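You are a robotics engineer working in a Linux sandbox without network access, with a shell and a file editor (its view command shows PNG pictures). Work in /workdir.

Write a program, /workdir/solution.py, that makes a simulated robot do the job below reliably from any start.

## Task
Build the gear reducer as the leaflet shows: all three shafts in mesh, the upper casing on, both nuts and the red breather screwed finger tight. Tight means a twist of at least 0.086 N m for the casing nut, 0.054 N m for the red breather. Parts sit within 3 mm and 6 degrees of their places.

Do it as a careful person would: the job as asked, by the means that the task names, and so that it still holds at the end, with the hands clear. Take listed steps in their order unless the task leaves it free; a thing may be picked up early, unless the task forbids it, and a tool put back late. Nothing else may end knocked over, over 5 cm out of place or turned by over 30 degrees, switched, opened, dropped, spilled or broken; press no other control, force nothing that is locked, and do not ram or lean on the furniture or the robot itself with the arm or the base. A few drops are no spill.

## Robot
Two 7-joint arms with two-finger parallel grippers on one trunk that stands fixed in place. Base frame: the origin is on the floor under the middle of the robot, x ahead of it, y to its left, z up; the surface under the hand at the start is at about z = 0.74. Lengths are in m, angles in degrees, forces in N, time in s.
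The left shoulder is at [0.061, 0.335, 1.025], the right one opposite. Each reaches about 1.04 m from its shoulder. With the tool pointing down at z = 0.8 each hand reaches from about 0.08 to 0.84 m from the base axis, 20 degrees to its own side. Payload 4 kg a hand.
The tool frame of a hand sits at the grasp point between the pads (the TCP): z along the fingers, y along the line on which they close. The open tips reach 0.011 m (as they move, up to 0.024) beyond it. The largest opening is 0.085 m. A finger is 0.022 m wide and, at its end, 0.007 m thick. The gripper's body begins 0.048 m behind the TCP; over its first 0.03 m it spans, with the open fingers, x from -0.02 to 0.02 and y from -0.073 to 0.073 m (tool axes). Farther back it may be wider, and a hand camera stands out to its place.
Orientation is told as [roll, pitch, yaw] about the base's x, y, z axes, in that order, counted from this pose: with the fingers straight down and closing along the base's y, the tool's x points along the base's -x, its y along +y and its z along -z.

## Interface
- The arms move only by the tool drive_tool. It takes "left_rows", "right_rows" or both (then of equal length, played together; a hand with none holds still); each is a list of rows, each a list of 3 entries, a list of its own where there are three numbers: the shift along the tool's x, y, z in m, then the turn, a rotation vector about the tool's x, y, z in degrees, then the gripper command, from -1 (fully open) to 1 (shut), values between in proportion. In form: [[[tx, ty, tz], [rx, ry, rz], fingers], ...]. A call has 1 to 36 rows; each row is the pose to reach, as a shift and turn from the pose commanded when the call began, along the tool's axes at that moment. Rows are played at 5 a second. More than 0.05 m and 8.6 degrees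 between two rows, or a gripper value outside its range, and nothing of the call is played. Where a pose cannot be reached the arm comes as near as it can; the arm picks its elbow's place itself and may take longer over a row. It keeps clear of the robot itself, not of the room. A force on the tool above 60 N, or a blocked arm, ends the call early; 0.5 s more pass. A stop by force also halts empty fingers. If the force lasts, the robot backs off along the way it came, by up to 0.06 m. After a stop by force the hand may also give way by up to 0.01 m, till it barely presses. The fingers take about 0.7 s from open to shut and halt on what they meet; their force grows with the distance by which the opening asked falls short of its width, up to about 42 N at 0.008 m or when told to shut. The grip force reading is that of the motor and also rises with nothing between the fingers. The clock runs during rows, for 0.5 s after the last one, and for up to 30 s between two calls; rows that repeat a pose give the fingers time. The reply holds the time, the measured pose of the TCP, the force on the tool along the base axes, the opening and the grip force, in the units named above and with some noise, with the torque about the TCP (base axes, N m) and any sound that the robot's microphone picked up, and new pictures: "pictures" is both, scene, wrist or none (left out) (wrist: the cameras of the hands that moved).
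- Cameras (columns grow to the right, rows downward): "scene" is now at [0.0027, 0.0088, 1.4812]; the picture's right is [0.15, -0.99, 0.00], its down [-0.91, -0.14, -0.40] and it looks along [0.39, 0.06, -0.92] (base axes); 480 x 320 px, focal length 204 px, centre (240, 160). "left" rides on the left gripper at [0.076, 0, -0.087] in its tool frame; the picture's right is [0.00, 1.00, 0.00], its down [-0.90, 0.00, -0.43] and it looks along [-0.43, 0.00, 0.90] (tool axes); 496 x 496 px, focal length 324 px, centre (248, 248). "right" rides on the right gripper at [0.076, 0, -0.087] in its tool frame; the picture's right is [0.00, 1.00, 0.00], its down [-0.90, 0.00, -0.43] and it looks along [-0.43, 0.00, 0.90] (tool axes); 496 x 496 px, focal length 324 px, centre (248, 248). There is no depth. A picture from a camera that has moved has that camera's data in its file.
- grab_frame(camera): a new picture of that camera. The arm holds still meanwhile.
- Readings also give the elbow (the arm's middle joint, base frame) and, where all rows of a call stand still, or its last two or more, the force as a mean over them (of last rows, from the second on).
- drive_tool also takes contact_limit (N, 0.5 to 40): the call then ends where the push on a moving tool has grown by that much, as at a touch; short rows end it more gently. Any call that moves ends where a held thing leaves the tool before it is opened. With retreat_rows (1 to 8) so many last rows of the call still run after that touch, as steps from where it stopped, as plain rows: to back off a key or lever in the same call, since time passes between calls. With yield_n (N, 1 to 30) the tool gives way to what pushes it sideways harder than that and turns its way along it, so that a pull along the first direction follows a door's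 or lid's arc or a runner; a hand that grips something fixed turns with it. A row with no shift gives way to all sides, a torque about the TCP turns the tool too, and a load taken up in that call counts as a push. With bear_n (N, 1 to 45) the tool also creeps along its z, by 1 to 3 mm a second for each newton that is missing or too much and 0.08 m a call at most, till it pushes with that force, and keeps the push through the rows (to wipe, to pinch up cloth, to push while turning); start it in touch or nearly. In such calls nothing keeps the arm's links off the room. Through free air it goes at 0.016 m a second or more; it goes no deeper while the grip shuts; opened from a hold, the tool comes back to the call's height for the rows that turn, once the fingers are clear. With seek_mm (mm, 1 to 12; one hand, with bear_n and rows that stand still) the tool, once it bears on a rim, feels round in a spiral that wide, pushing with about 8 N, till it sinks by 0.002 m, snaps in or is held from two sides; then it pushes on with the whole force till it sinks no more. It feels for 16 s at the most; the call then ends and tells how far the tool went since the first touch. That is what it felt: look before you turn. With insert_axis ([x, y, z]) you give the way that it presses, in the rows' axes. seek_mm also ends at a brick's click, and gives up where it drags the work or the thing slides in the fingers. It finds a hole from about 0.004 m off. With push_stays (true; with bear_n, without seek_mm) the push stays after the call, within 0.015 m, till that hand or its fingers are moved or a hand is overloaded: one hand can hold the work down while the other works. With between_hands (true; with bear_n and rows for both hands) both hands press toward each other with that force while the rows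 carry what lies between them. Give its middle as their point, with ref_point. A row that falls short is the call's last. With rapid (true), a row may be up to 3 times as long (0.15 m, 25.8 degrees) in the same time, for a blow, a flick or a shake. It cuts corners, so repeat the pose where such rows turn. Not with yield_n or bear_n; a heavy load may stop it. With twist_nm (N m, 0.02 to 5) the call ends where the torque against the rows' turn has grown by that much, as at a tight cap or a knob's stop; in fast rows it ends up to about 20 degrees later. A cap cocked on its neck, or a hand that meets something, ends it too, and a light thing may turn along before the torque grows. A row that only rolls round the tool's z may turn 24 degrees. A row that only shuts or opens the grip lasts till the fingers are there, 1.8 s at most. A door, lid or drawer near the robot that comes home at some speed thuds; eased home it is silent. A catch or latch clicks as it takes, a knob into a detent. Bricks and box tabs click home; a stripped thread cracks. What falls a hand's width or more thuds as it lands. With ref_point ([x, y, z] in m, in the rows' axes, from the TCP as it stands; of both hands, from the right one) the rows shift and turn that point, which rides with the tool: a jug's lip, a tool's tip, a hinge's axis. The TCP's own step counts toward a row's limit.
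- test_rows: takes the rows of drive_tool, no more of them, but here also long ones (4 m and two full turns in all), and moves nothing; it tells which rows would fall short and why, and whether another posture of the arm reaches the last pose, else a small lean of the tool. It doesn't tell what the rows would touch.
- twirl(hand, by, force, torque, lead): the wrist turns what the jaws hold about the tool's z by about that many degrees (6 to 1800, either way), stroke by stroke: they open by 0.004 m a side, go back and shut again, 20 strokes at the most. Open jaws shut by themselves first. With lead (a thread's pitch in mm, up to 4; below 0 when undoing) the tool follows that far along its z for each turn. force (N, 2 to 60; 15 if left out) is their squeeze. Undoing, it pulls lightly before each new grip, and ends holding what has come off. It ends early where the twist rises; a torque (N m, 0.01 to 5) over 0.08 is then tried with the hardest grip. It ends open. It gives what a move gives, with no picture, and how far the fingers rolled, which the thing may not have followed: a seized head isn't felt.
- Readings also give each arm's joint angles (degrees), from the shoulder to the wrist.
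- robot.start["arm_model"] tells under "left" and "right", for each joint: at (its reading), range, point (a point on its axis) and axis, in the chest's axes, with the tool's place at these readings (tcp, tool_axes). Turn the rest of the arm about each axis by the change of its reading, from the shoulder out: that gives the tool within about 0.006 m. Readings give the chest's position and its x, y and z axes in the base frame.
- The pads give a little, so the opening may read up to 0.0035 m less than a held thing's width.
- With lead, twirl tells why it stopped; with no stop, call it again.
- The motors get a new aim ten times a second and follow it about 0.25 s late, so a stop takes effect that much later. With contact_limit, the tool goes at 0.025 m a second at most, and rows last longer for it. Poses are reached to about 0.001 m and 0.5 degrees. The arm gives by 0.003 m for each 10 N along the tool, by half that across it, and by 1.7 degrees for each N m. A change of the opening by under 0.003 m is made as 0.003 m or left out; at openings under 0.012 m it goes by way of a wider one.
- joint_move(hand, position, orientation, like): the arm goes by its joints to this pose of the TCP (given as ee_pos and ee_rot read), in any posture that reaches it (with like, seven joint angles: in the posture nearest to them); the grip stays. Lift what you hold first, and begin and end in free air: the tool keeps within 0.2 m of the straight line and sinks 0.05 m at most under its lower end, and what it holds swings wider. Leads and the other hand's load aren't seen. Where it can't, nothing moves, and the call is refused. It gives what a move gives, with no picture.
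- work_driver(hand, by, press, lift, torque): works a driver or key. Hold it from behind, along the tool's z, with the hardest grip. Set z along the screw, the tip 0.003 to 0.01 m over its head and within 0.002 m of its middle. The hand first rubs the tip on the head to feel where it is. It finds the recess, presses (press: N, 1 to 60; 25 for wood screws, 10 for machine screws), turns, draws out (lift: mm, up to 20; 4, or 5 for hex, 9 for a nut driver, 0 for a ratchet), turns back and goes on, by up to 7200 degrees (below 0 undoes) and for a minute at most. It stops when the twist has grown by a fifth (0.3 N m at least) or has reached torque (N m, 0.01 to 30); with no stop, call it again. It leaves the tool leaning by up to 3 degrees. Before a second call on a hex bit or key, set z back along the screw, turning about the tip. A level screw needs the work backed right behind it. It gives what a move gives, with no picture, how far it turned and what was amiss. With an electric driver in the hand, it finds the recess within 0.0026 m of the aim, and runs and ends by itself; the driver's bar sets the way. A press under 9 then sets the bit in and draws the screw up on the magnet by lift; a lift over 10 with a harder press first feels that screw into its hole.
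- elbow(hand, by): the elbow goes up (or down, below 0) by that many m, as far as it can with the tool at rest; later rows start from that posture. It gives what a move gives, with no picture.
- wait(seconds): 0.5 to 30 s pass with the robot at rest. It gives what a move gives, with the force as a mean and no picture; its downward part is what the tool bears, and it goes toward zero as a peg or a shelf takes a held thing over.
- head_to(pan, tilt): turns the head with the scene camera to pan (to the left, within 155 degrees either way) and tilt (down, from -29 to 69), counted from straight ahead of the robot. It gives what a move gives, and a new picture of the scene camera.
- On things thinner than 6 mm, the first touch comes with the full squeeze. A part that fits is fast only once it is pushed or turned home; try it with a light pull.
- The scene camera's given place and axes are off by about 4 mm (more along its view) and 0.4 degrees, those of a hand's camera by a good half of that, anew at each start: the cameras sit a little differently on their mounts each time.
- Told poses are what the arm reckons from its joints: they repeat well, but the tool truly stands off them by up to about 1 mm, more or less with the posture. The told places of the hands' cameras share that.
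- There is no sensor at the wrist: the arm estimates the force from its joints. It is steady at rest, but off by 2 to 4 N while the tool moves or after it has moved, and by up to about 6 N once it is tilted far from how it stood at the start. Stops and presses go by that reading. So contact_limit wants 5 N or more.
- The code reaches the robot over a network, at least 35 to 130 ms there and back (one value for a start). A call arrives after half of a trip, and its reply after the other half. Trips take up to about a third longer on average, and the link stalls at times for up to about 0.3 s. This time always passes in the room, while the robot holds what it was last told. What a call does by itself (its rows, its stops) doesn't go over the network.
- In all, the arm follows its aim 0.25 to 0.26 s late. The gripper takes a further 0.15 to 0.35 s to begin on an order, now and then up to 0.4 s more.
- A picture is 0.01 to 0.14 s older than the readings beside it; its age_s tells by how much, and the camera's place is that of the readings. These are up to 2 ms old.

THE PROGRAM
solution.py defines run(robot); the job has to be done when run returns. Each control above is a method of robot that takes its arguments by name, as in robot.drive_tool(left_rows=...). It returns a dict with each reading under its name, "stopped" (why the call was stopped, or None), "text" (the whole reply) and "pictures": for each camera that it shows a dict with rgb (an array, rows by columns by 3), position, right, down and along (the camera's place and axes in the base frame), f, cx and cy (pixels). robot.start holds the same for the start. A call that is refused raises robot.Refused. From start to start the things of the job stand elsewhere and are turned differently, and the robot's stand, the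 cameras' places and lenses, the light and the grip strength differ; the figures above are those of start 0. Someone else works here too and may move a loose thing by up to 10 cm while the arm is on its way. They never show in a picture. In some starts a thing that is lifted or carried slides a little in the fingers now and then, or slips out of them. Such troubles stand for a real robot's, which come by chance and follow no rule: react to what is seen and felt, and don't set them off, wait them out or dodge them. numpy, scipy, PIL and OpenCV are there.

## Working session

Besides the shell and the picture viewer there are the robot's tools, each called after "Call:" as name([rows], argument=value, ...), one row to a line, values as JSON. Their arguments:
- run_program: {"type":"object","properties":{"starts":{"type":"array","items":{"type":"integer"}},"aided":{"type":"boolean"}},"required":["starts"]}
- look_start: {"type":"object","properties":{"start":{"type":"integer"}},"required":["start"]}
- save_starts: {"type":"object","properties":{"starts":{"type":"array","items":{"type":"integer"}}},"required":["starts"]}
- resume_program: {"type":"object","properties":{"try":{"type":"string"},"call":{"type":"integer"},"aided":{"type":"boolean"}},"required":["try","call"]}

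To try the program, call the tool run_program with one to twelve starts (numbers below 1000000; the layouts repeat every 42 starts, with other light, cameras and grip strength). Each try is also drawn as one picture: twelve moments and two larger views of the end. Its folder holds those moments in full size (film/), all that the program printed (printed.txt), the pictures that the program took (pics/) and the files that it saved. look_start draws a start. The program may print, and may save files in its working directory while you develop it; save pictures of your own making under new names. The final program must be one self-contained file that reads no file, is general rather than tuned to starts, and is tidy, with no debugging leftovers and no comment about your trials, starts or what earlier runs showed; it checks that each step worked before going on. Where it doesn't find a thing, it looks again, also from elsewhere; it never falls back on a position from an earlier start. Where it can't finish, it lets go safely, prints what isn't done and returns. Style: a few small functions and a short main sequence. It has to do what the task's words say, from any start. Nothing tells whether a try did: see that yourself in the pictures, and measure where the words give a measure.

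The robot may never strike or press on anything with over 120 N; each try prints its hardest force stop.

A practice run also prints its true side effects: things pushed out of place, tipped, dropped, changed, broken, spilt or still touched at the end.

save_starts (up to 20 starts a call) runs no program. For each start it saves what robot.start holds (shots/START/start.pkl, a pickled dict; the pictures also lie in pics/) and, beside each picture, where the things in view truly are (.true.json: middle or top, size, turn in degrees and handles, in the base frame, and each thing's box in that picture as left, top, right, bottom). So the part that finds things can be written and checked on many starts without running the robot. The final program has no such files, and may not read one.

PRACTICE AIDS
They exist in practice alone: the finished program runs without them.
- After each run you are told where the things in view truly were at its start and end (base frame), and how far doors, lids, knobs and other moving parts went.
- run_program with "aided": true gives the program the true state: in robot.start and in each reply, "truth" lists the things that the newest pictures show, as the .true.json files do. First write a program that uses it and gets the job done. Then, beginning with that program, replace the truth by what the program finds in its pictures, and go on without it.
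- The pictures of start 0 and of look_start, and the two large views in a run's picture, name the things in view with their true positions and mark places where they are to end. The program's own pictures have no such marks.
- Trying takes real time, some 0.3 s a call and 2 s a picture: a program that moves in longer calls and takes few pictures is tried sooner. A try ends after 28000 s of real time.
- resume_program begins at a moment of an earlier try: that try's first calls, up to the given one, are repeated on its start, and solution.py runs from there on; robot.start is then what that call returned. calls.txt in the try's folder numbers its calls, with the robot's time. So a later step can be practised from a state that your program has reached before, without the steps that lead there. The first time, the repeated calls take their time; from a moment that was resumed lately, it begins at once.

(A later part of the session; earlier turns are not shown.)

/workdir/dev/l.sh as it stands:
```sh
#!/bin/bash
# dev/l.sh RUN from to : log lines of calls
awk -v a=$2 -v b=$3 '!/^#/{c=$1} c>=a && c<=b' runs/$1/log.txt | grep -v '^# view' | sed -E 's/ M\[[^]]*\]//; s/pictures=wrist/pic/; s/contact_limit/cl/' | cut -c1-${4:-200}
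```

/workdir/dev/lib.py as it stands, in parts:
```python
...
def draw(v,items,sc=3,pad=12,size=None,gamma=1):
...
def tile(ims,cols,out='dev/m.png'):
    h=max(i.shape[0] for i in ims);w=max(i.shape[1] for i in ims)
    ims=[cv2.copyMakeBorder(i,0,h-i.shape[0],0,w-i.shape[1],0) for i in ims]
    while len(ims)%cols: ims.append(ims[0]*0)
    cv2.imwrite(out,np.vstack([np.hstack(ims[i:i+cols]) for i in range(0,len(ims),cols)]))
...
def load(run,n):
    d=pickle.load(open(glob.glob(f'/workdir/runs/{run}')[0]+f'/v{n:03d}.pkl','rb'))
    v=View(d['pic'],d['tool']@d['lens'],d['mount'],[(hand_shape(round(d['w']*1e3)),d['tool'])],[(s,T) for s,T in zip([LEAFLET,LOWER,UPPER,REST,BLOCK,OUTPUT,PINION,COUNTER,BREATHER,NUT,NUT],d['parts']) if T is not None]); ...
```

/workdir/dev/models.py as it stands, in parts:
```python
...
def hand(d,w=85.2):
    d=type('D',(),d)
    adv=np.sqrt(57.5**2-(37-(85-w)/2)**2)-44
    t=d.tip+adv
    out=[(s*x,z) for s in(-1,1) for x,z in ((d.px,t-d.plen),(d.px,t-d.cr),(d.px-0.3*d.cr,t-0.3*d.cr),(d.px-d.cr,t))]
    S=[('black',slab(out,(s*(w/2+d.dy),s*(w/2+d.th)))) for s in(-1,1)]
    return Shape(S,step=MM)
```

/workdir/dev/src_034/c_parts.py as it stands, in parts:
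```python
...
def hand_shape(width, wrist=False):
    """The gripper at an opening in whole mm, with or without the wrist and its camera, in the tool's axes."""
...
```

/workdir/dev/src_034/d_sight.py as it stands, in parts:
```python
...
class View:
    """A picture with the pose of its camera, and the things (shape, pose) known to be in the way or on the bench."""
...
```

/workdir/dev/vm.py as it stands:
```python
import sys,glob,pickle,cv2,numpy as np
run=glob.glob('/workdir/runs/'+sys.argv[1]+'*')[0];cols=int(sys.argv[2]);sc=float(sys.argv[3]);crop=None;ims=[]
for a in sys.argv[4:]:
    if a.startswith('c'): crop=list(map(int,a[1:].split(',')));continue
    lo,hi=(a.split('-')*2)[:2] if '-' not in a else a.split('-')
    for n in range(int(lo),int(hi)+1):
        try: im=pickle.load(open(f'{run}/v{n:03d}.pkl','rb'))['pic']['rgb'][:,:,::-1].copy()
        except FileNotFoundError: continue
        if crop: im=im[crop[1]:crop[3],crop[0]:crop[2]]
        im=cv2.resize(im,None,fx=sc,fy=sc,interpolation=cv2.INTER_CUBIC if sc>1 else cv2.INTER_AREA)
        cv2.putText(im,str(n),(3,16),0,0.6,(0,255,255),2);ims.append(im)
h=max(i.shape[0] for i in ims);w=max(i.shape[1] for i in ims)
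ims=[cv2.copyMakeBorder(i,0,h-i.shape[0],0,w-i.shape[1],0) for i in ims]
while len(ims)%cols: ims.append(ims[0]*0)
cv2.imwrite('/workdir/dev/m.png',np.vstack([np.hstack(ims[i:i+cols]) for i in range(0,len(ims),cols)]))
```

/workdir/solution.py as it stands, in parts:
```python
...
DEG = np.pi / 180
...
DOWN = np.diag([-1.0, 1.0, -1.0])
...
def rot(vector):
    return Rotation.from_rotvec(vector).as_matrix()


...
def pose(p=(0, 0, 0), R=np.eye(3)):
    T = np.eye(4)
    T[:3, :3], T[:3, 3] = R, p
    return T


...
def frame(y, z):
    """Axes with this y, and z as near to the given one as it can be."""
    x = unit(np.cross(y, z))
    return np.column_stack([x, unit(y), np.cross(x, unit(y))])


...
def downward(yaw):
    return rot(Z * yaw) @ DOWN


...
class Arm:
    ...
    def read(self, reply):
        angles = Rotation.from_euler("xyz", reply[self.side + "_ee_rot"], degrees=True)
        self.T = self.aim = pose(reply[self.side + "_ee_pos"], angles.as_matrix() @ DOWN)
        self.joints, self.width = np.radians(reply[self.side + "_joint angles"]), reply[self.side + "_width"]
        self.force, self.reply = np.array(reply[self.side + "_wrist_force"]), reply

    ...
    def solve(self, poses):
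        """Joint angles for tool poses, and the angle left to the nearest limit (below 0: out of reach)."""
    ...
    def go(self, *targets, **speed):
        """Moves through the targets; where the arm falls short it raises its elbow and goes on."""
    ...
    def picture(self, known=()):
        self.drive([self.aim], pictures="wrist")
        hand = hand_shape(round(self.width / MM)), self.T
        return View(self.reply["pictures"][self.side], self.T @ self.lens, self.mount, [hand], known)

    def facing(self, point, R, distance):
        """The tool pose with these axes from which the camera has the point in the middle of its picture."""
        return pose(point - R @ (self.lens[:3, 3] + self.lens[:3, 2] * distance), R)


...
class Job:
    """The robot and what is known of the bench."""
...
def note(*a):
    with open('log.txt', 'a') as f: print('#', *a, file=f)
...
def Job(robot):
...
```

View /workdir/runs/036_start112/film.png

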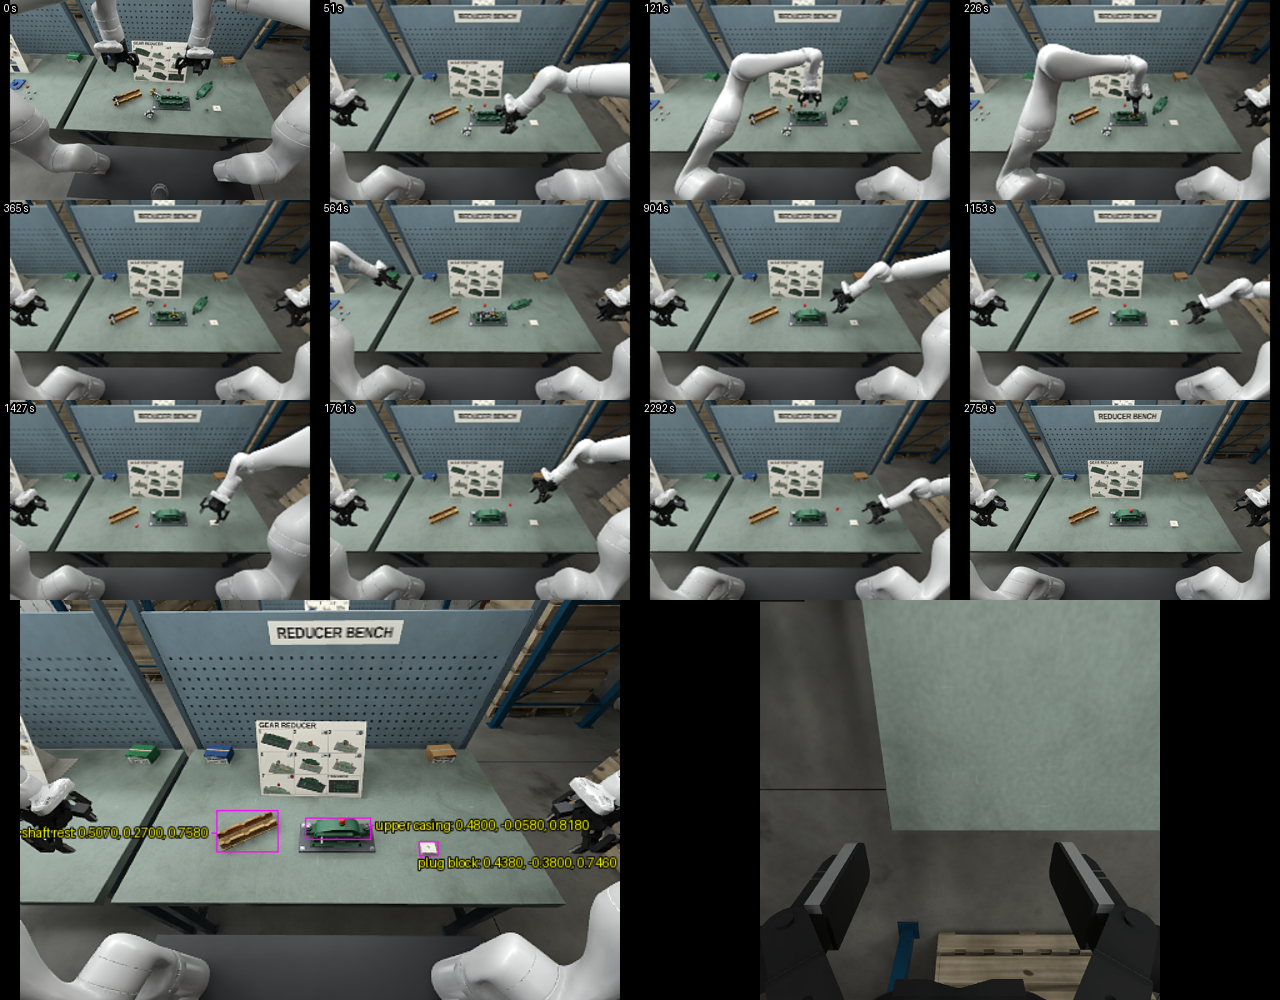

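```bash
cd /workdir && dev/l.sh 036_start112 497 516 230; echo; dev/l.sh 036_start112 575 598 230; echo;  dev/l.sh 036_start113 400 428 230
```

```text
497 1199.1 r D 5 p[425.9 159.8 815.2] r[0.1 -0.4 120.5] F[-0.4 0.7 0.7] w32.8 g0.1 q[61.0 54.0 17.0 66.0 -16.0 62.0 -102.0]   
# relay red breather [7.2s]
498 1205.3 r D 27 p[350.1 -620.6 980.9] r[0.0 -0.1 -89.8] F[-0.7 0.3 2.1] w32.8 g0.0 q[-56.0 18.0 -14.0 98.0 5.0 65.0 130.0]   
500 1209.3 l D 16 p[419.3 218.8 853.9] r[0.2 35.2 90.0] F[0.2 4.1 0.9] w85.2 g0.0 q[-38.0 38.0 -39.0 120.0 -22.0 34.0 114.0]   
501 1210.1 l D 1 pic p[419.3 219.0 853.8] r[0.2 35.2 90.0] F[0.1 4.2 0.9] w85.2 g0.1 q[-38.0 38.0 -39.0 120.0 -22.0 35.0 114.0]   
503 1212.5 l D 7 p[419.6 168.0 845.0] r[-0.2 5.1 90.0] F[0.6 1.9 0.4] w85.2 g0.1 q[12.0 27.0 -11.0 115.0 1.0 36.0 68.0]   
504 1213.3 l D 1 pic p[419.5 168.0 845.0] r[-0.2 5.1 90.0] F[0.3 1.7 0.3] w85.2 g0.1 q[12.0 27.0 -11.0 115.0 1.0 36.0 68.0]   
# settle red breather v[123, 124] [420.2, 169.3, 749.4] z[0.505, -0.86, 0.07] x[0.035, -0.06, -0.998] moved [-0.1, -0.0, -0.0] s[0.56, 0.62]
# settle red breather v[123, 124] [420.2, 169.3, 749.2] z[0.503, -0.861, 0.075] x[0.052, -0.057, -0.997] moved [0.0, -0.0, -0.0] s[0.56, 0.62]
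505 1219.3 l D 17 p[350.1 621.3 979.3] r[-0.2 0.4 89.9] F[0.7 -1.1 1.5] w85.2 g0.1 q[-44.0 18.0 1.0 98.0 -1.0 64.0 136.0]   
# plan red breather right grip [432.9, 147.6, 769.1] z[-0.305, 0.519, -0.799] x[-0.404, 0.689, 0.602] to [444.9, -362.4, 777.9] z[0.001, -0.755, -0.656] x[-0.001, 0.656, -0.755]
507 1225.6 r D 26 p[447.3 124.4 804.7] r[0.1 37.1 -59.4] F[-1.3 1.1 0.9] w32.8 g0.1 q[13.0 60.0 -36.0 80.0 -9.0 45.0 95.0]   
508 1227.9 r elbow hand=right by=0.2 p[446.8 124.2 804.9] r[0.1 37.1 -59.3] F[0.1 -0.2 1.5] w32.8 g0.1 q[31.0 54.0 -1.0 81.0 -46.0 55.0 120.0]   
509 1228.7 r D 1 pic p[447.0 124.1 804.8] r[0.1 37.1 -59.3] F[0.2 -0.3 1.6] w32.8 g0.0 q[31.0 54.0 -1.0 81.0 -46.0 55.0 120.0]   
# reach_for BREATHER v[125] [420.7, 169.1, 749.2] z[0.51, -0.858, 0.066] x[0.036, -0.056, -0.998] moved [0.6, -0.2, -0.2] [0.2, 0.0, 0.4] s[0.69]
510 1230.0 r D 3 p[447.0 124.1 804.8] r[0.1 37.1 -59.3] F[0.2 -0.2 1.6] w32.8 g0.1 q[31.0 54.0 -1.0 81.0 -46.0 55.0 120.0]   
511 1231.0 r D 2 p[443.3 134.6 789.8] r[0.3 36.0 -59.5] F[1.5 -5.4 11.2] w32.8 g0.1 q[32.0 55.0 -1.0 81.0 -46.0 53.0 119.0]   
512 1232.0 r D 2 p[434.5 142.3 781.6] r[0.1 37.5 -58.8] F[-2.3 3.8 4.1] w32.8 g0.0 q[32.0 56.0 -2.0 81.0 -47.0 52.0 121.0]   
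513 1233.0 r D 2 p[434.9 141.4 783.2] r[-0.2 37.6 -59.3] F[-6.1 8.8 3.3] w32.8 g0.1 q[32.0 56.0 -2.0 81.0 -47.0 52.0 121.0]   
# MISHAP the right arm: it fell short
# ENDED 10 call 513 cpu 11
# STEP 11 red breather
514 1234.2 r wait seconds=0.5 p[435.1 141.3 783.4] r[-0.2 37.6 -59.3] F[-6.0 8.5 3.2] w32.8 g0.0 q[32.0 56.0 -2.0 81.0 -47.0 52.0 121.0]   
515 1236.6 r D 3 p[435.2 141.2 783.5] r[-0.2 37.6 -59.3] F[-0.1 -0.1 0.3] w43.5 g0.1 q[32.0 56.0 -3.0 81.0 -47.0 52.0 120.0]   
516 1238.2 r D 5 p[455.8 109.4 818.4] r[-0.3 38.0 -59.6] F[-2.1 0.9 3.0] w43.5 g0.1 q[28.0 53.0 -2.0 80.0 -45.0 58.0 120.0]   

576 1320.8 r D 11 p[444.5 -425.8 835.5] r[0.1 34.8 -90.0] F[-0.6 0.2 0.8] w85.2 g0.0 q[-24.0 42.0 17.0 102.0 -41.0 69.0 155.0]   
577 1321.6 r D 1 pic p[444.4 -425.8 835.5] r[0.1 34.8 -90.0] F[-0.7 0.2 0.8] w85.2 g0.1 q[-24.0 42.0 17.0 102.0 -41.0 69.0 155.0]   
579 1323.8 r D 7 p[444.3 -378.7 847.6] r[-0.1 5.1 -90.0] F[-1.1 0.3 0.1] w85.2 g0.1 q[8.0 29.0 27.0 114.0 -25.0 44.0 125.0]   
580 1324.7 r D 1 pic p[444.4 -378.8 847.7] r[0.0 5.1 -90.0] F[-1.1 0.3 0.1] w85.2 g0.1 q[8.0 29.0 27.0 114.0 -25.0 44.0 125.0]   
# settle plug block v[144, 145] [444.9, -380.3, 751.5] z[-0.0, -0.0, 1.0] x[0.001, -1.0, -0.0] moved [0.4, -0.3, 0.0] s[0.82, 0.87]
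581 1327.8 r D 12 p[350.1 -619.9 980.6] r[-0.1 0.1 -90.1] F[-0.6 2.2 -1.7] w85.2 g0.1 q[-17.0 20.0 38.0 99.0 -13.0 66.0 149.0]   
583 1331.9 l D 16 p[419.7 217.7 851.7] r[0.1 35.0 89.8] F[-1.2 4.0 0.4] w85.2 g0.0 q[-29.0 35.0 -26.0 120.0 -34.0 38.0 126.0]   
584 1332.7 l D 1 pic p[419.7 217.9 851.7] r[0.1 35.0 89.8] F[-1.2 3.7 0.4] w85.2 g0.0 q[-29.0 35.0 -26.0 120.0 -34.0 38.0 126.0]   
586 1335.0 l D 7 p[420.0 167.5 843.2] r[-0.1 5.1 90.1] F[1.5 0.9 1.0] w85.2 g0.1 q[20.0 27.0 -1.0 115.0 -7.0 36.0 75.0]   
587 1335.9 l D 1 pic p[420.0 167.5 843.3] r[-0.1 5.1 90.1] F[1.3 0.8 0.9] w85.2 g0.0 q[20.0 27.0 -1.0 115.0 -7.0 36.0 75.0]   
# settle red breather v[146, 147] [420.3, 169.2, 749.4] z[0.504, -0.861, 0.07] x[0.035, -0.06, -0.998] moved [-0.0, -0.0, -0.0] s[0.56, 0.62]
# settle red breather v[146, 147] [420.3, 169.3, 749.4] z[0.503, -0.862, 0.069] x[0.723, 0.463, 0.513] moved [-0.0, 0.0, -0.0] s[0.56, 0.62]
588 1341.8 l D 17 p[349.7 619.8 980.9] r[0.1 -0.1 90.0] F[0.7 0.1 -0.6] w85.2 g0.0 q[-34.0 17.0 15.0 99.0 -5.0 65.0 140.0]   
# plan red breather right grip [433.0, 147.6, 769.1] z[-0.304, 0.519, -0.799] x[-0.404, 0.689, 0.602] to [444.9, -362.4, 778.0] z[0.001, -0.755, -0.656] x[-0.001, 0.656, -0.755]
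590 1348.2 r D 26 p[446.6 124.0 803.9] r[-0.4 37.0 -59.7] F[0.7 1.4 -0.2] w85.2 g0.0 q[33.0 54.0 3.0 81.0 -49.0 57.0 121.0]   
591 1349.1 r D 1 pic p[446.8 123.9 804.3] r[-0.3 36.9 -59.7] F[0.6 1.4 -0.1] w85.2 g0.0 q[33.0 54.0 3.0 81.0 -49.0 57.0 121.0]   
# reach_for BREATHER v[148] [420.6, 168.9, 749.2] z[0.509, -0.858, 0.068] x[0.036, -0.057, -0.998] moved [0.3, -0.3, -0.2] [0.1, -0.0, 0.3] s[0.7]
592 1351.3 r D 3 p[446.7 124.0 804.4] r[-0.3 36.9 -59.7] F[0.6 1.5 -0.1] w30.8 g0.2 q[33.0 54.0 3.0 81.0 -49.0 57.0 121.0]   
593 1352.3 r D 2 p[443.7 133.9 790.3] r[0.5 36.2 -59.8] F[-2.2 -6.1 9.2] w30.8 g0.0 q[34.0 55.0 2.0 81.0 -50.0 54.0 121.0]   
594 1353.3 r D 2 p[443.1 134.2 789.9] r[0.6 35.9 -59.2] F[-0.8 -11.0 18.1] w30.8 g0.1 q[34.0 55.0 2.0 81.0 -49.0 54.0 121.0]   
595 1354.6 r D 3 p[443.3 134.5 790.0] r[0.1 36.1 -59.6] F[0.8 -16.1 27.6] w30.8 g0.0 q[34.0 55.0 2.0 80.0 -49.0 54.0 121.0]   
# MISHAP the right arm: it fell short
# ENDED 11 call 595 cpu 7
# STEP 12 red breather
596 1355.7 r wait seconds=0.5 p[429.2 146.3 776.7] r[-0.6 38.4 -58.8] F[-4.8 4.4 5.6] w30.8 g0.1 q[34.0 57.0 0.0 80.0 -50.0 54.0 123.0]   
597 1358.1 r D 3 p[429.1 146.4 776.7] r[-0.6 38.4 -58.9] F[-0.7 0.7 0.8] w41.7 g0.1 q[34.0 57.0 0.0 80.0 -50.0 54.0 123.0]   
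598 1359.5 r D 4 p[447.2 118.3 809.5] r[-0.7 39.1 -59.0] F[-1.5 0.2 2.4] w41.7 g0.1 q[30.0 54.0 1.0 80.0 -48.0 59.0 122.0]   

401 1005.6 r D 7 p[422.0 -29.0 843.0] r[-0.1 5.0 -89.9] F[1.3 0.2 -0.5] w85.2 g0.1 q[29.0 34.0 -12.0 101.0 4.0 42.0 48.0]   
402 1006.3 r D 1 pic p[422.1 -29.1 843.1] r[-0.1 5.0 -89.9] F[1.3 0.2 -0.6] w85.2 g0.0 q[29.0 34.0 -12.0 101.0 4.0 42.0 48.0]   
# settle red breather v[97, 98] [421.8, -30.5, 749.4] z[-0.996, -0.057, 0.07] x[-0.069, -0.004, -0.998] moved [-0.1, 0.5, -0.0] s[0.65, 0.65]
# settle red breather v[97, 98] [421.9, -30.5, 749.1] z[-0.997, -0.058, 0.046] x[-0.048, 0.028, -0.998] moved [0.0, 0.5, -0.2] s[0.67, 0.63]
403 1011.6 r D 21 p[349.7 -620.2 980.2] r[0.3 0.1 -90.0] F[-0.4 -0.2 0.3] w85.2 g0.0 q[-45.0 17.0 1.0 98.0 -1.0 64.0 136.0]   
# plan red breather left grip [391.9, -32.2, 764.3] z[0.797, 0.045, -0.602] x[-0.601, -0.034, -0.799] to [498.6, -267.9, 782.4] z[-0.141, -0.526, -0.839] x[-0.216, -0.81, 0.545]
405 1018.0 l D 24 p[411.3 251.7 913.8] r[26.2 14.2 -113.2] F[-0.4 1.8 -3.0] w85.2 g0.0 q[61.0 6.0 42.0 141.0 48.0 10.0 -129.0]   
406 1025.0 l D 21 p[354.6 63.2 876.0] r[32.7 -33.5 -45.9] F[-1.4 -0.4 -2.1] w85.2 g0.0 q[113.0 37.0 53.0 136.0 -106.0 -15.0 -106.0]   left hand out of reach approached as far as the arm can: row 13 (row 13: the arm would meet the 
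407 1027.0 l elbow hand=left by=0.2 p[354.7 63.1 876.2] r[32.7 -33.5 -45.9] F[-0.8 -1.6 -2.1] w85.2 g0.0 q[89.0 29.0 18.0 136.0 -96.0 -36.0 -116.0]   
408 1029.5 l D 10 p[356.1 -34.0 791.3] r[0.0 -53.0 3.3] F[-0.5 -1.8 -1.4] w85.2 g0.1 q[92.0 52.0 14.0 119.0 -97.0 -42.0 -167.0]   
409 1030.3 l D 1 pic p[356.1 -33.9 791.1] r[0.1 -52.9 3.2] F[-0.5 -1.8 -1.4] w85.2 g0.1 q[92.0 52.0 14.0 120.0 -97.0 -42.0 -167.0]   
# reach_for BREATHER v[99] [421.8, -31.6, 749.8] z[-0.996, -0.058, 0.066] x[-0.066, -0.008, -0.998] moved [-0.0, -1.1, 0.4] [-0.2, -0.2, 0.1] s[0.57]
410 1032.3 l D 3 p[356.1 -33.9 791.1] r[0.0 -52.9 3.2] F[-0.5 -1.7 -1.5] w31.2 g0.1 q[92.0 52.0 14.0 120.0 -97.0 -42.0 -167.0]   
411 1033.2 l D 2 p[375.8 -33.8 776.9] r[0.1 -52.9 3.2] F[-2.0 -0.6 -2.7] w31.2 g0.1 q[90.0 54.0 15.0 119.0 -93.0 -40.0 -169.0]   
412 1035.2 l D 7 cl=10 p[392.1 -34.0 764.8] r[-0.8 -53.4 3.9] F[1.5 -1.3 -0.6] w31.2 g0.1 q[89.0 57.0 16.0 118.0 -89.0 -39.0 -173.0]   
413 1036.9 l D 3 p[392.0 -33.9 764.8] r[-0.8 -53.4 3.9] F[1.3 -1.5 -0.2] w20.0 g33.9 q[89.0 57.0 16.0 118.0 -89.0 -39.0 -173.0]   
414 1038.3 l D 4 p[391.8 -33.7 778.3] r[-0.8 -53.4 3.9] F[-2.2 -0.7 -2.4] w20.0 g33.5 q[89.0 55.0 16.0 118.0 -90.0 -40.0 -170.0]   
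415 1039.0 l D 1 pic p[391.8 -33.6 778.2] r[-0.7 -53.4 3.9] F[-2.2 -0.7 -2.4] w20.0 g33.5 q[89.0 55.0 16.0 118.0 -90.0 -40.0 -170.0]   
# check_load BREATHER v[100] [421.3, -31.9, 762.9] z[-0.995, -0.072, 0.069] x[-0.068, -0.015, -0.998] moved [-0.3, -0.6, -0.4] [-0.4, 0.1, 0.8] s[0.53]
# test left hand would fall short: row 27, 28, 29, 30, 31, 32 (row 27: joint 7 at its end (1 is at the shoulder); short by 0.002 m and 5.
# test left hand would fall short: row 27, 28, 29, 30, 31, 32 (row 27: joint 7 at its end (1 is at the shoulder); short by 0.002 m and 5.
# test left hand would fall short: row 27, 28, 29, 30, 31, 32 (row 27: joint 7 at its end (1 is at the shoulder); short by 0.002 m and 5.
# test left hand would fall short: row 22, 23, 24 (row 22: joint 7 at its end (1 is at the shoulder); short by 0.008 m and 12.0 degrees; 
420 1046.2 l D 27 p[453.7 -169.8 792.8] r[22.1 11.5 -161.0] F[-1.1 -1.7 -1.9] w20.0 g33.5 q[34.0 52.0 -32.0 93.0 -114.0 -30.0 57.0]   
421 1050.3 l D 21 p[488.9 -245.5 811.3] r[9.7 27.2 104.9] F[-0.4 -0.4 -1.3] w20.0 g33.8 q[18.0 91.0 -102.0 65.0 -90.0 -72.0 175.0]   left hand out of reach approached as far as the arm can: row 16 (row 16: joint 7 at its end (1 is
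422 1051.2 l elbow hand=left by=0.2 p[488.9 -245.6 811.8] r[9.7 27.2 104.9] F[-0.4 -0.4 -1.1] w20.0 g33.6 q[18.0 91.0 -102.0 65.0 -90.0 -72.0 175.0]   
423 1052.1 l D 7 p[488.8 -245.6 811.5] r[9.3 27.3 104.7] F[-0.8 -0.4 -2.5] w20.0 g33.7 q[19.0 92.0 -104.0 65.0 -88.0 -73.0 175.0]   left hand out of reach approached as far as the arm can: row 2 (row 2: joint 7 at its end (1 is at
424 1053.1 l elbow hand=left by=0.2 p[489.0 -245.5 812.1] r[9.3 27.3 104.7] F[-1.0 0.2 -2.6] w20.0 g34.1 q[19.0 91.0 -102.0 65.0 -90.0 -72.0 175.0]   
425 1054.2 l D 8 p[488.1 -245.6 811.7] r[9.8 27.1 104.9] F[-1.1 0.6 -3.0] w20.0 g33.9 q[19.0 92.0 -104.0 65.0 -88.0 -74.0 175.0]   left hand out of reach approached as far as the arm can: row 3 (row 3: joint 7 at its end (1 is at 
426 1055.1 l elbow hand=left by=0.2 p[488.2 -245.5 812.0] r[9.8 27.2 104.9] F[-1.3 -0.7 -2.3] w20.0 g33.8 q[19.0 92.0 -102.0 65.0 -90.0 -72.0 175.0]   
# carry FAILED the left arm: it fell short
# MISHAP the left arm: it fell short
# ENDED 9 call 426 cpu 2
# STEP 10 red breather
427 1056.2 l wait seconds=0.5 p[488.0 -245.5 811.7] r[9.8 27.2 104.9] F[-1.4 -0.7 -2.3] w20.0 g33.3 q[19.0 92.0 -102.0 65.0 -90.0 -72.0 175.0]   
# test left hand would fall short: row 2 (row 2: joint 7 at its end (1 is at the shoulder); short by 0.02 m and 0.0 degrees; another post
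# test left hand would fall short: row 2 (row 2: joint 7 at its end (1 is at the shoulder); short by 0.02 m and 0.0 degrees; another post
# test left hand would fall short: row 2 (row 2: joint 7 at its end (1 is at the shoulder); short by 0.02 m and 0.0 degrees; another post
```

```bash
cd /workdir && python3 dev/vm.py 036_start112 3 0.9 123-125 146-148; grep -E '^(511|512|513|593|594|595|596) ' runs/036_start112/log.txt | cut -c1-200;  python3 - <<'E'
import pickle
d=pickle.load(open('/workdir/runs/036_start112/v148.pkl','rb'))
for t in d['truth']: print(t)
print([None if p is None else (p[:3,3]*1e3).round(1).tolist() for p in d['parts']])
E
```

```text
511 1231.0 r D 2 p[443.3 134.6 789.8] r[0.3 36.0 -59.5] F[1.5 -5.4 11.2] M[-0.92 -0.21 -0.29] w32.8 g0.1 q[32.0 55.0 -1.0 81.0 -46.0 53.0 119.0]   
512 1232.0 r D 2 p[434.5 142.3 781.6] r[0.1 37.5 -58.8] F[-2.3 3.8 4.1] M[-0.63 -0.3 -0.23] w32.8 g0.0 q[32.0 56.0 -2.0 81.0 -47.0 52.0 121.0]   
513 1233.0 r D 2 p[434.9 141.4 783.2] r[-0.2 37.6 -59.3] F[-6.1 8.8 3.3] M[-0.61 -0.49 -0.61] w32.8 g0.1 q[32.0 56.0 -2.0 81.0 -47.0 52.0 121.0]   
593 1352.3 r D 2 p[443.7 133.9 790.3] r[0.5 36.2 -59.8] F[-2.2 -6.1 9.2] M[-0.61 -0.75 -0.52] w30.8 g0.0 q[34.0 55.0 2.0 81.0 -50.0 54.0 121.0]   
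594 1353.3 r D 2 p[443.1 134.2 789.9] r[0.6 35.9 -59.2] F[-0.8 -11.0 18.1] M[-1.14 -0.93 -0.64] w30.8 g0.1 q[34.0 55.0 2.0 81.0 -49.0 54.0 121.0]   
595 1354.6 r D 3 p[443.3 134.5 790.0] r[0.1 36.1 -59.6] F[0.8 -16.1 27.6] M[-1.61 -1.3 -0.82] w30.8 g0.0 q[34.0 55.0 2.0 80.0 -49.0 54.0 121.0]   
596 1355.7 r wait seconds=0.5 p[429.2 146.3 776.7] r[-0.6 38.4 -58.8] F[-4.8 4.4 5.6] M[-0.76 -0.67 -0.42] w30.8 g0.1 q[34.0 57.0 0.0 80.0 -50.0 54.0 123.0]   
{'name': 'output shaft', 'centre': [0.495, -0.095, 0.794], 'size': [0.064, 0.086, 0.064], 'yaw': -90.0, 'tilt': 9, 'foot_top_z': [0.757, 0.83]}
{'name': 'countershaft', 'centre': [0.479, -0.05, 0.794], 'size': [0.064, 0.057, 0.064], 'yaw': 90.0, 'tilt': 135, 'foot_top_z': [0.748, 0.839]}
{'name': 'pinion shaft', 'centre': [0.467, -0.005, 0.794], 'size': [0.034, 0.084, 0.034], 'yaw': -90.0, 'tilt': 0, 'foot_top_z': [0.776, 0.811]}
{'name': 'upper casing', 'centre': [0.48, -0.058, 0.818], 'size': [0.228, 0.066, 0.048], 'yaw': -90.0, 'tilt': 0, 'foot_top_z': [0.794, 0.842]}
{'name': 'red breather', 'centre': [0.423, 0.164, 0.75], 'size': [0.022, 0.02, 0.026], 'yaw': 30.0, 'tilt': 88, 'foot_top_z': [0.739, 0.76]}
{'name': 'shaft rest', 'centre': [0.507, 0.27, 0.758], 'size': [0.21, 0.068, 0.036], 'yaw': -61.0, 'tilt': 0, 'foot_top_z': [0.74, 0.776]}
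{'name': 'leaflet', 'centre': [0.775, 0.038, 0.873], 'size': [0.42, 0.193, 0.265], 'yaw': -91.0, 'tilt': 0, 'foot_top_z': [0.74, 1.005]}
[[776.1, 37.4, 740.2], [479.9, -57.7, 793.8], [479.7, -58.7, 794.0], [506.9, 270.0, 740.6], [444.9, -380.3, 751.5], [479.9, -95.4, 794.1], [480.5, -5.0, 794.0], [479.1, -49.4, 795.4], [420.3, 169.2, 749.4], [480.1, -158.4, 820.5], [480.0, 41.5, 820.3]]
```

View /workdir/dev/m.png

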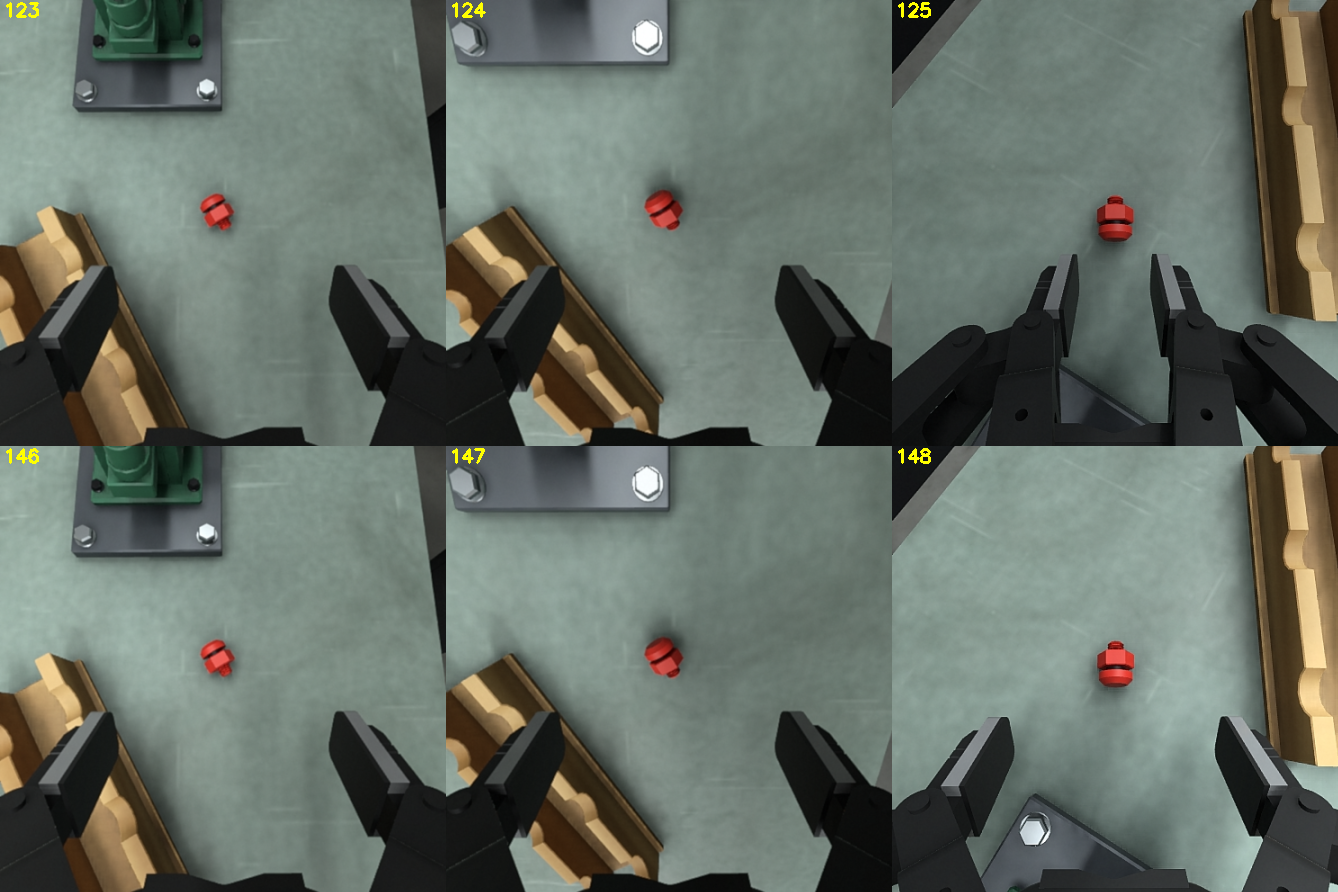

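```bash
cd /workdir && cat > dev/handshot.py <<'E'
import pickle
def run(robot):
    job = Job(robot)
    L, R = job.arms
    L.go(pose((0.45, 0.15, 0.98), downward(0)))
    lookR = frame(X, np.array([0, 1.0, 0]))
    for R0 in (rot(X * 64.5 * DEG) @ downward(90 * DEG), rot(X * 90 * DEG) @ downward(-90 * DEG) @ rot(Y * 25.5 * DEG)):
        T = R.facing(np.array([0.45, 0.15, 1.09]), R0, 0.30)
        print(T.round(3), (T @ R.lens).round(2), R.solve([T])[1])
    eul = Rotation.from_matrix(T[:3, :3] @ DOWN).as_euler('xyz', degrees=True)
    R.read(robot.joint_move(hand='right', position=T[:3, 3].tolist(), orientation=eul.tolist()))
    out = []
    for yaw in (0, 45, 90, 135, 180, 270):
        try:
            L.go(pose((0.45, 0.15, 0.98), downward(yaw * DEG)))
        except Failed as e:
            print(e)
        v = R.picture()
        out.append(dict(pic=R.reply['pictures']['right'], told=v.told, L=L.T, q=L.joints))
    pickle.dump(out, open('hand.pkl', 'wb'))
E
cat dev/build.py; python3 dev/build.py dev/handshot.py; tail -5 solution.py; grep -c "note(" solution.py
```

```text
import sys,glob,re
parts=sorted(glob.glob('/workdir/src/*.py'))+sys.argv[1:]
text='\n\n'.join(open(f).read().strip('\n')+'\n' for f in parts)
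if not sys.argv[1:]:
    text=re.sub(r'^ +note\(.*\)\n','',text,flags=re.M)
    assert 'note(' not in text and '_p(' not in text
open('/workdir/solution.py','w').write(text)
        except Failed as e:
            print(e)
        v = R.picture()
        out.append(dict(pic=R.reply['pictures']['right'], told=v.told, L=L.T, q=L.joints))
    pickle.dump(out, open('hand.pkl', 'wb'))
10
```

Call:
run_program(starts=[0], aided=true)

```text
start 0: the program crashed; ended at 1 s after 2 calls; force stops 0; side effects: none; picture: runs/037_start0/film.png
truly, at the start (base frame, m): output shaft middle [0.351, -0.072, 0.762], turned 177.0 degrees; countershaft middle [0.598, 0.087, 0.772], turned -88.0 degrees; pinion shaft middle [0.477, 0.337, 0.782], turned -74.0 degrees; upper casing middle [0.476, -0.258, 0.764], turned -11.0 degrees; casing nut middle [0.507, -0.432, 0.745], turned 153.0 degrees; casing nut middle [0.344, -0.405, 0.745], turned -161.0 degrees; red breather middle [0.562, -0.348, 0.75], turned -137.0 degrees; plug block middle [0.445, -0.38, 0.746], turned -90.0 degrees; shaft rest middle [0.512, 0.265, 0.758], turned -74.0 degrees; leaflet middle [0.796, 0.038, 0.873], turned -101.0 degrees
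truly, at the end (base frame, m): output shaft middle [0.351, -0.072, 0.762], turned 177.0 degrees; countershaft middle [0.598, 0.087, 0.772], turned -88.0 degrees; pinion shaft middle [0.477, 0.337, 0.782], turned -74.0 degrees; upper casing middle [0.476, -0.258, 0.764], turned -11.0 degrees; casing nut middle [0.507, -0.432, 0.745], turned 153.0 degrees; casing nut middle [0.344, -0.405, 0.745], turned -161.0 degrees; red breather middle [0.562, -0.348, 0.75], turned -137.0 degrees; shaft rest middle [0.512, 0.265, 0.758], turned -74.0 degrees; plug block middle [0.445, -0.38, 0.746], turned -90.0 degrees; leaflet middle [0.796, 0.038, 0.873], turned -101.0 degrees
[[-0.    -1.     0.     0.45 ]
 [-0.431  0.     0.903 -0.039]
 [-0.903  0.    -0.431  1.121]
 [ 0.     0.     0.     1.   ]] [[-1.   -0.    0.    0.45]
 [ 0.   -0.    1.   -0.15]
 [-0.    1.    0.    1.09]
 [ 0.    0.    0.    1.  ]] [0.69143316]
[[-0.     1.    -0.     0.45 ]
 [-0.431  0.     0.903 -0.039]
 [ 0.903  0.     0.431  1.059]
 [ 0.     0.     0.     1.   ]] [[ 1.    0.   -0.    0.45]
 [ 0.   -0.    1.   -0.15]
 [ 0.   -1.   -0.    1.09]
 [ 0.    0.    0.    1.  ]] [0.01055581]
Traceback (most recent call last):
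  File "solution.py", line 1749, in run
    R.read(robot.joint_move(hand='right', position=T[:3, 3].tolist(), orientation=eul.tolist()))
           ~~~~~~~~~~~~~~~~^^^^^^^^^^^^^^^^^^^^^^^^^^^^^^^^^^^^^^^^^^^^^^^^^^^^^^^^^^^^^^^^^^^^
Refused: it found no way there; nothing moved
```

```bash
cd /workdir && cat > dev/handshot.py <<'E'
import pickle
def run(robot):
    job = Job(robot)
    L, R = job.arms
    L.go(pose((0.45, 0.15, 0.98), downward(0)))
    T = R.facing(np.array([0.45, 0.15, 1.09]), rot(X * 64.5 * DEG) @ downward(90 * DEG), 0.30)
    eul = Rotation.from_matrix(T[:3, :3] @ DOWN).as_euler('xyz', degrees=True)
    try:
        R.read(robot.joint_move(hand='right', position=T[:3, 3].tolist(), orientation=eul.tolist()))
    except robot.Refused as e:
        print(e)
        R.go(T)
    out = []
    for yaw in (0, 45, 90, 135, 180, 270):
        try:
            L.go(pose((0.45, 0.15, 0.98), downward(yaw * DEG)))
        except Failed as e:
            print(e)
        v = R.picture()
        out.append(dict(pic=R.reply['pictures']['right'], told=v.told, L=L.T, q=L.joints))
    pickle.dump(out, open('hand.pkl', 'wb'))
E
python3 dev/build.py dev/handshot.py
```

```text
(no output)
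```

Call:
run_program(starts=[0], aided=true)

```text
start 0: the program ran to its end; ended at 29 s after 14 calls; force stops 0; side effects: none; picture: runs/038_start0/film.png
truly, at the start (base frame, m): output shaft middle [0.351, -0.072, 0.762], turned 177.0 degrees; countershaft middle [0.598, 0.087, 0.772], turned -88.0 degrees; pinion shaft middle [0.477, 0.337, 0.782], turned -74.0 degrees; upper casing middle [0.476, -0.258, 0.764], turned -11.0 degrees; casing nut middle [0.507, -0.432, 0.745], turned 153.0 degrees; casing nut middle [0.344, -0.405, 0.745], turned -161.0 degrees; red breather middle [0.562, -0.348, 0.75], turned -137.0 degrees; plug block middle [0.445, -0.38, 0.746], turned -90.0 degrees; shaft rest middle [0.512, 0.265, 0.758], turned -74.0 degrees; leaflet middle [0.796, 0.038, 0.873], turned -101.0 degrees
truly, at the end (base frame, m): output shaft middle [0.351, -0.072, 0.762], turned 177.0 degrees; countershaft middle [0.598, 0.087, 0.772], turned -88.0 degrees; pinion shaft middle [0.477, 0.337, 0.782], turned -74.0 degrees; upper casing middle [0.476, -0.258, 0.764], turned -11.0 degrees; red breather middle [0.562, -0.348, 0.75], turned -137.0 degrees; shaft rest middle [0.512, 0.265, 0.758], turned -74.0 degrees; leaflet middle [0.796, 0.038, 0.873], turned -101.0 degrees
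```

```bash
cd /workdir && cat > dev/t41.py <<'E'
exec(open('/workdir/dev/lib.py').read())
ims=[]
for d in pickle.load(open('/workdir/runs/038_start0/hand.pkl','rb')):
    v=View(d['pic'],d['told'])
    im=draw(v,[(hand_shape(85,True),d['L'])],sc=1.3,pad=None,gamma=0.6)[::-1,::-1].copy()
    ims.append(im[60:560,70:570])
tile(ims,3)
E
python3 dev/t41.py
```

```text
(no output)
```

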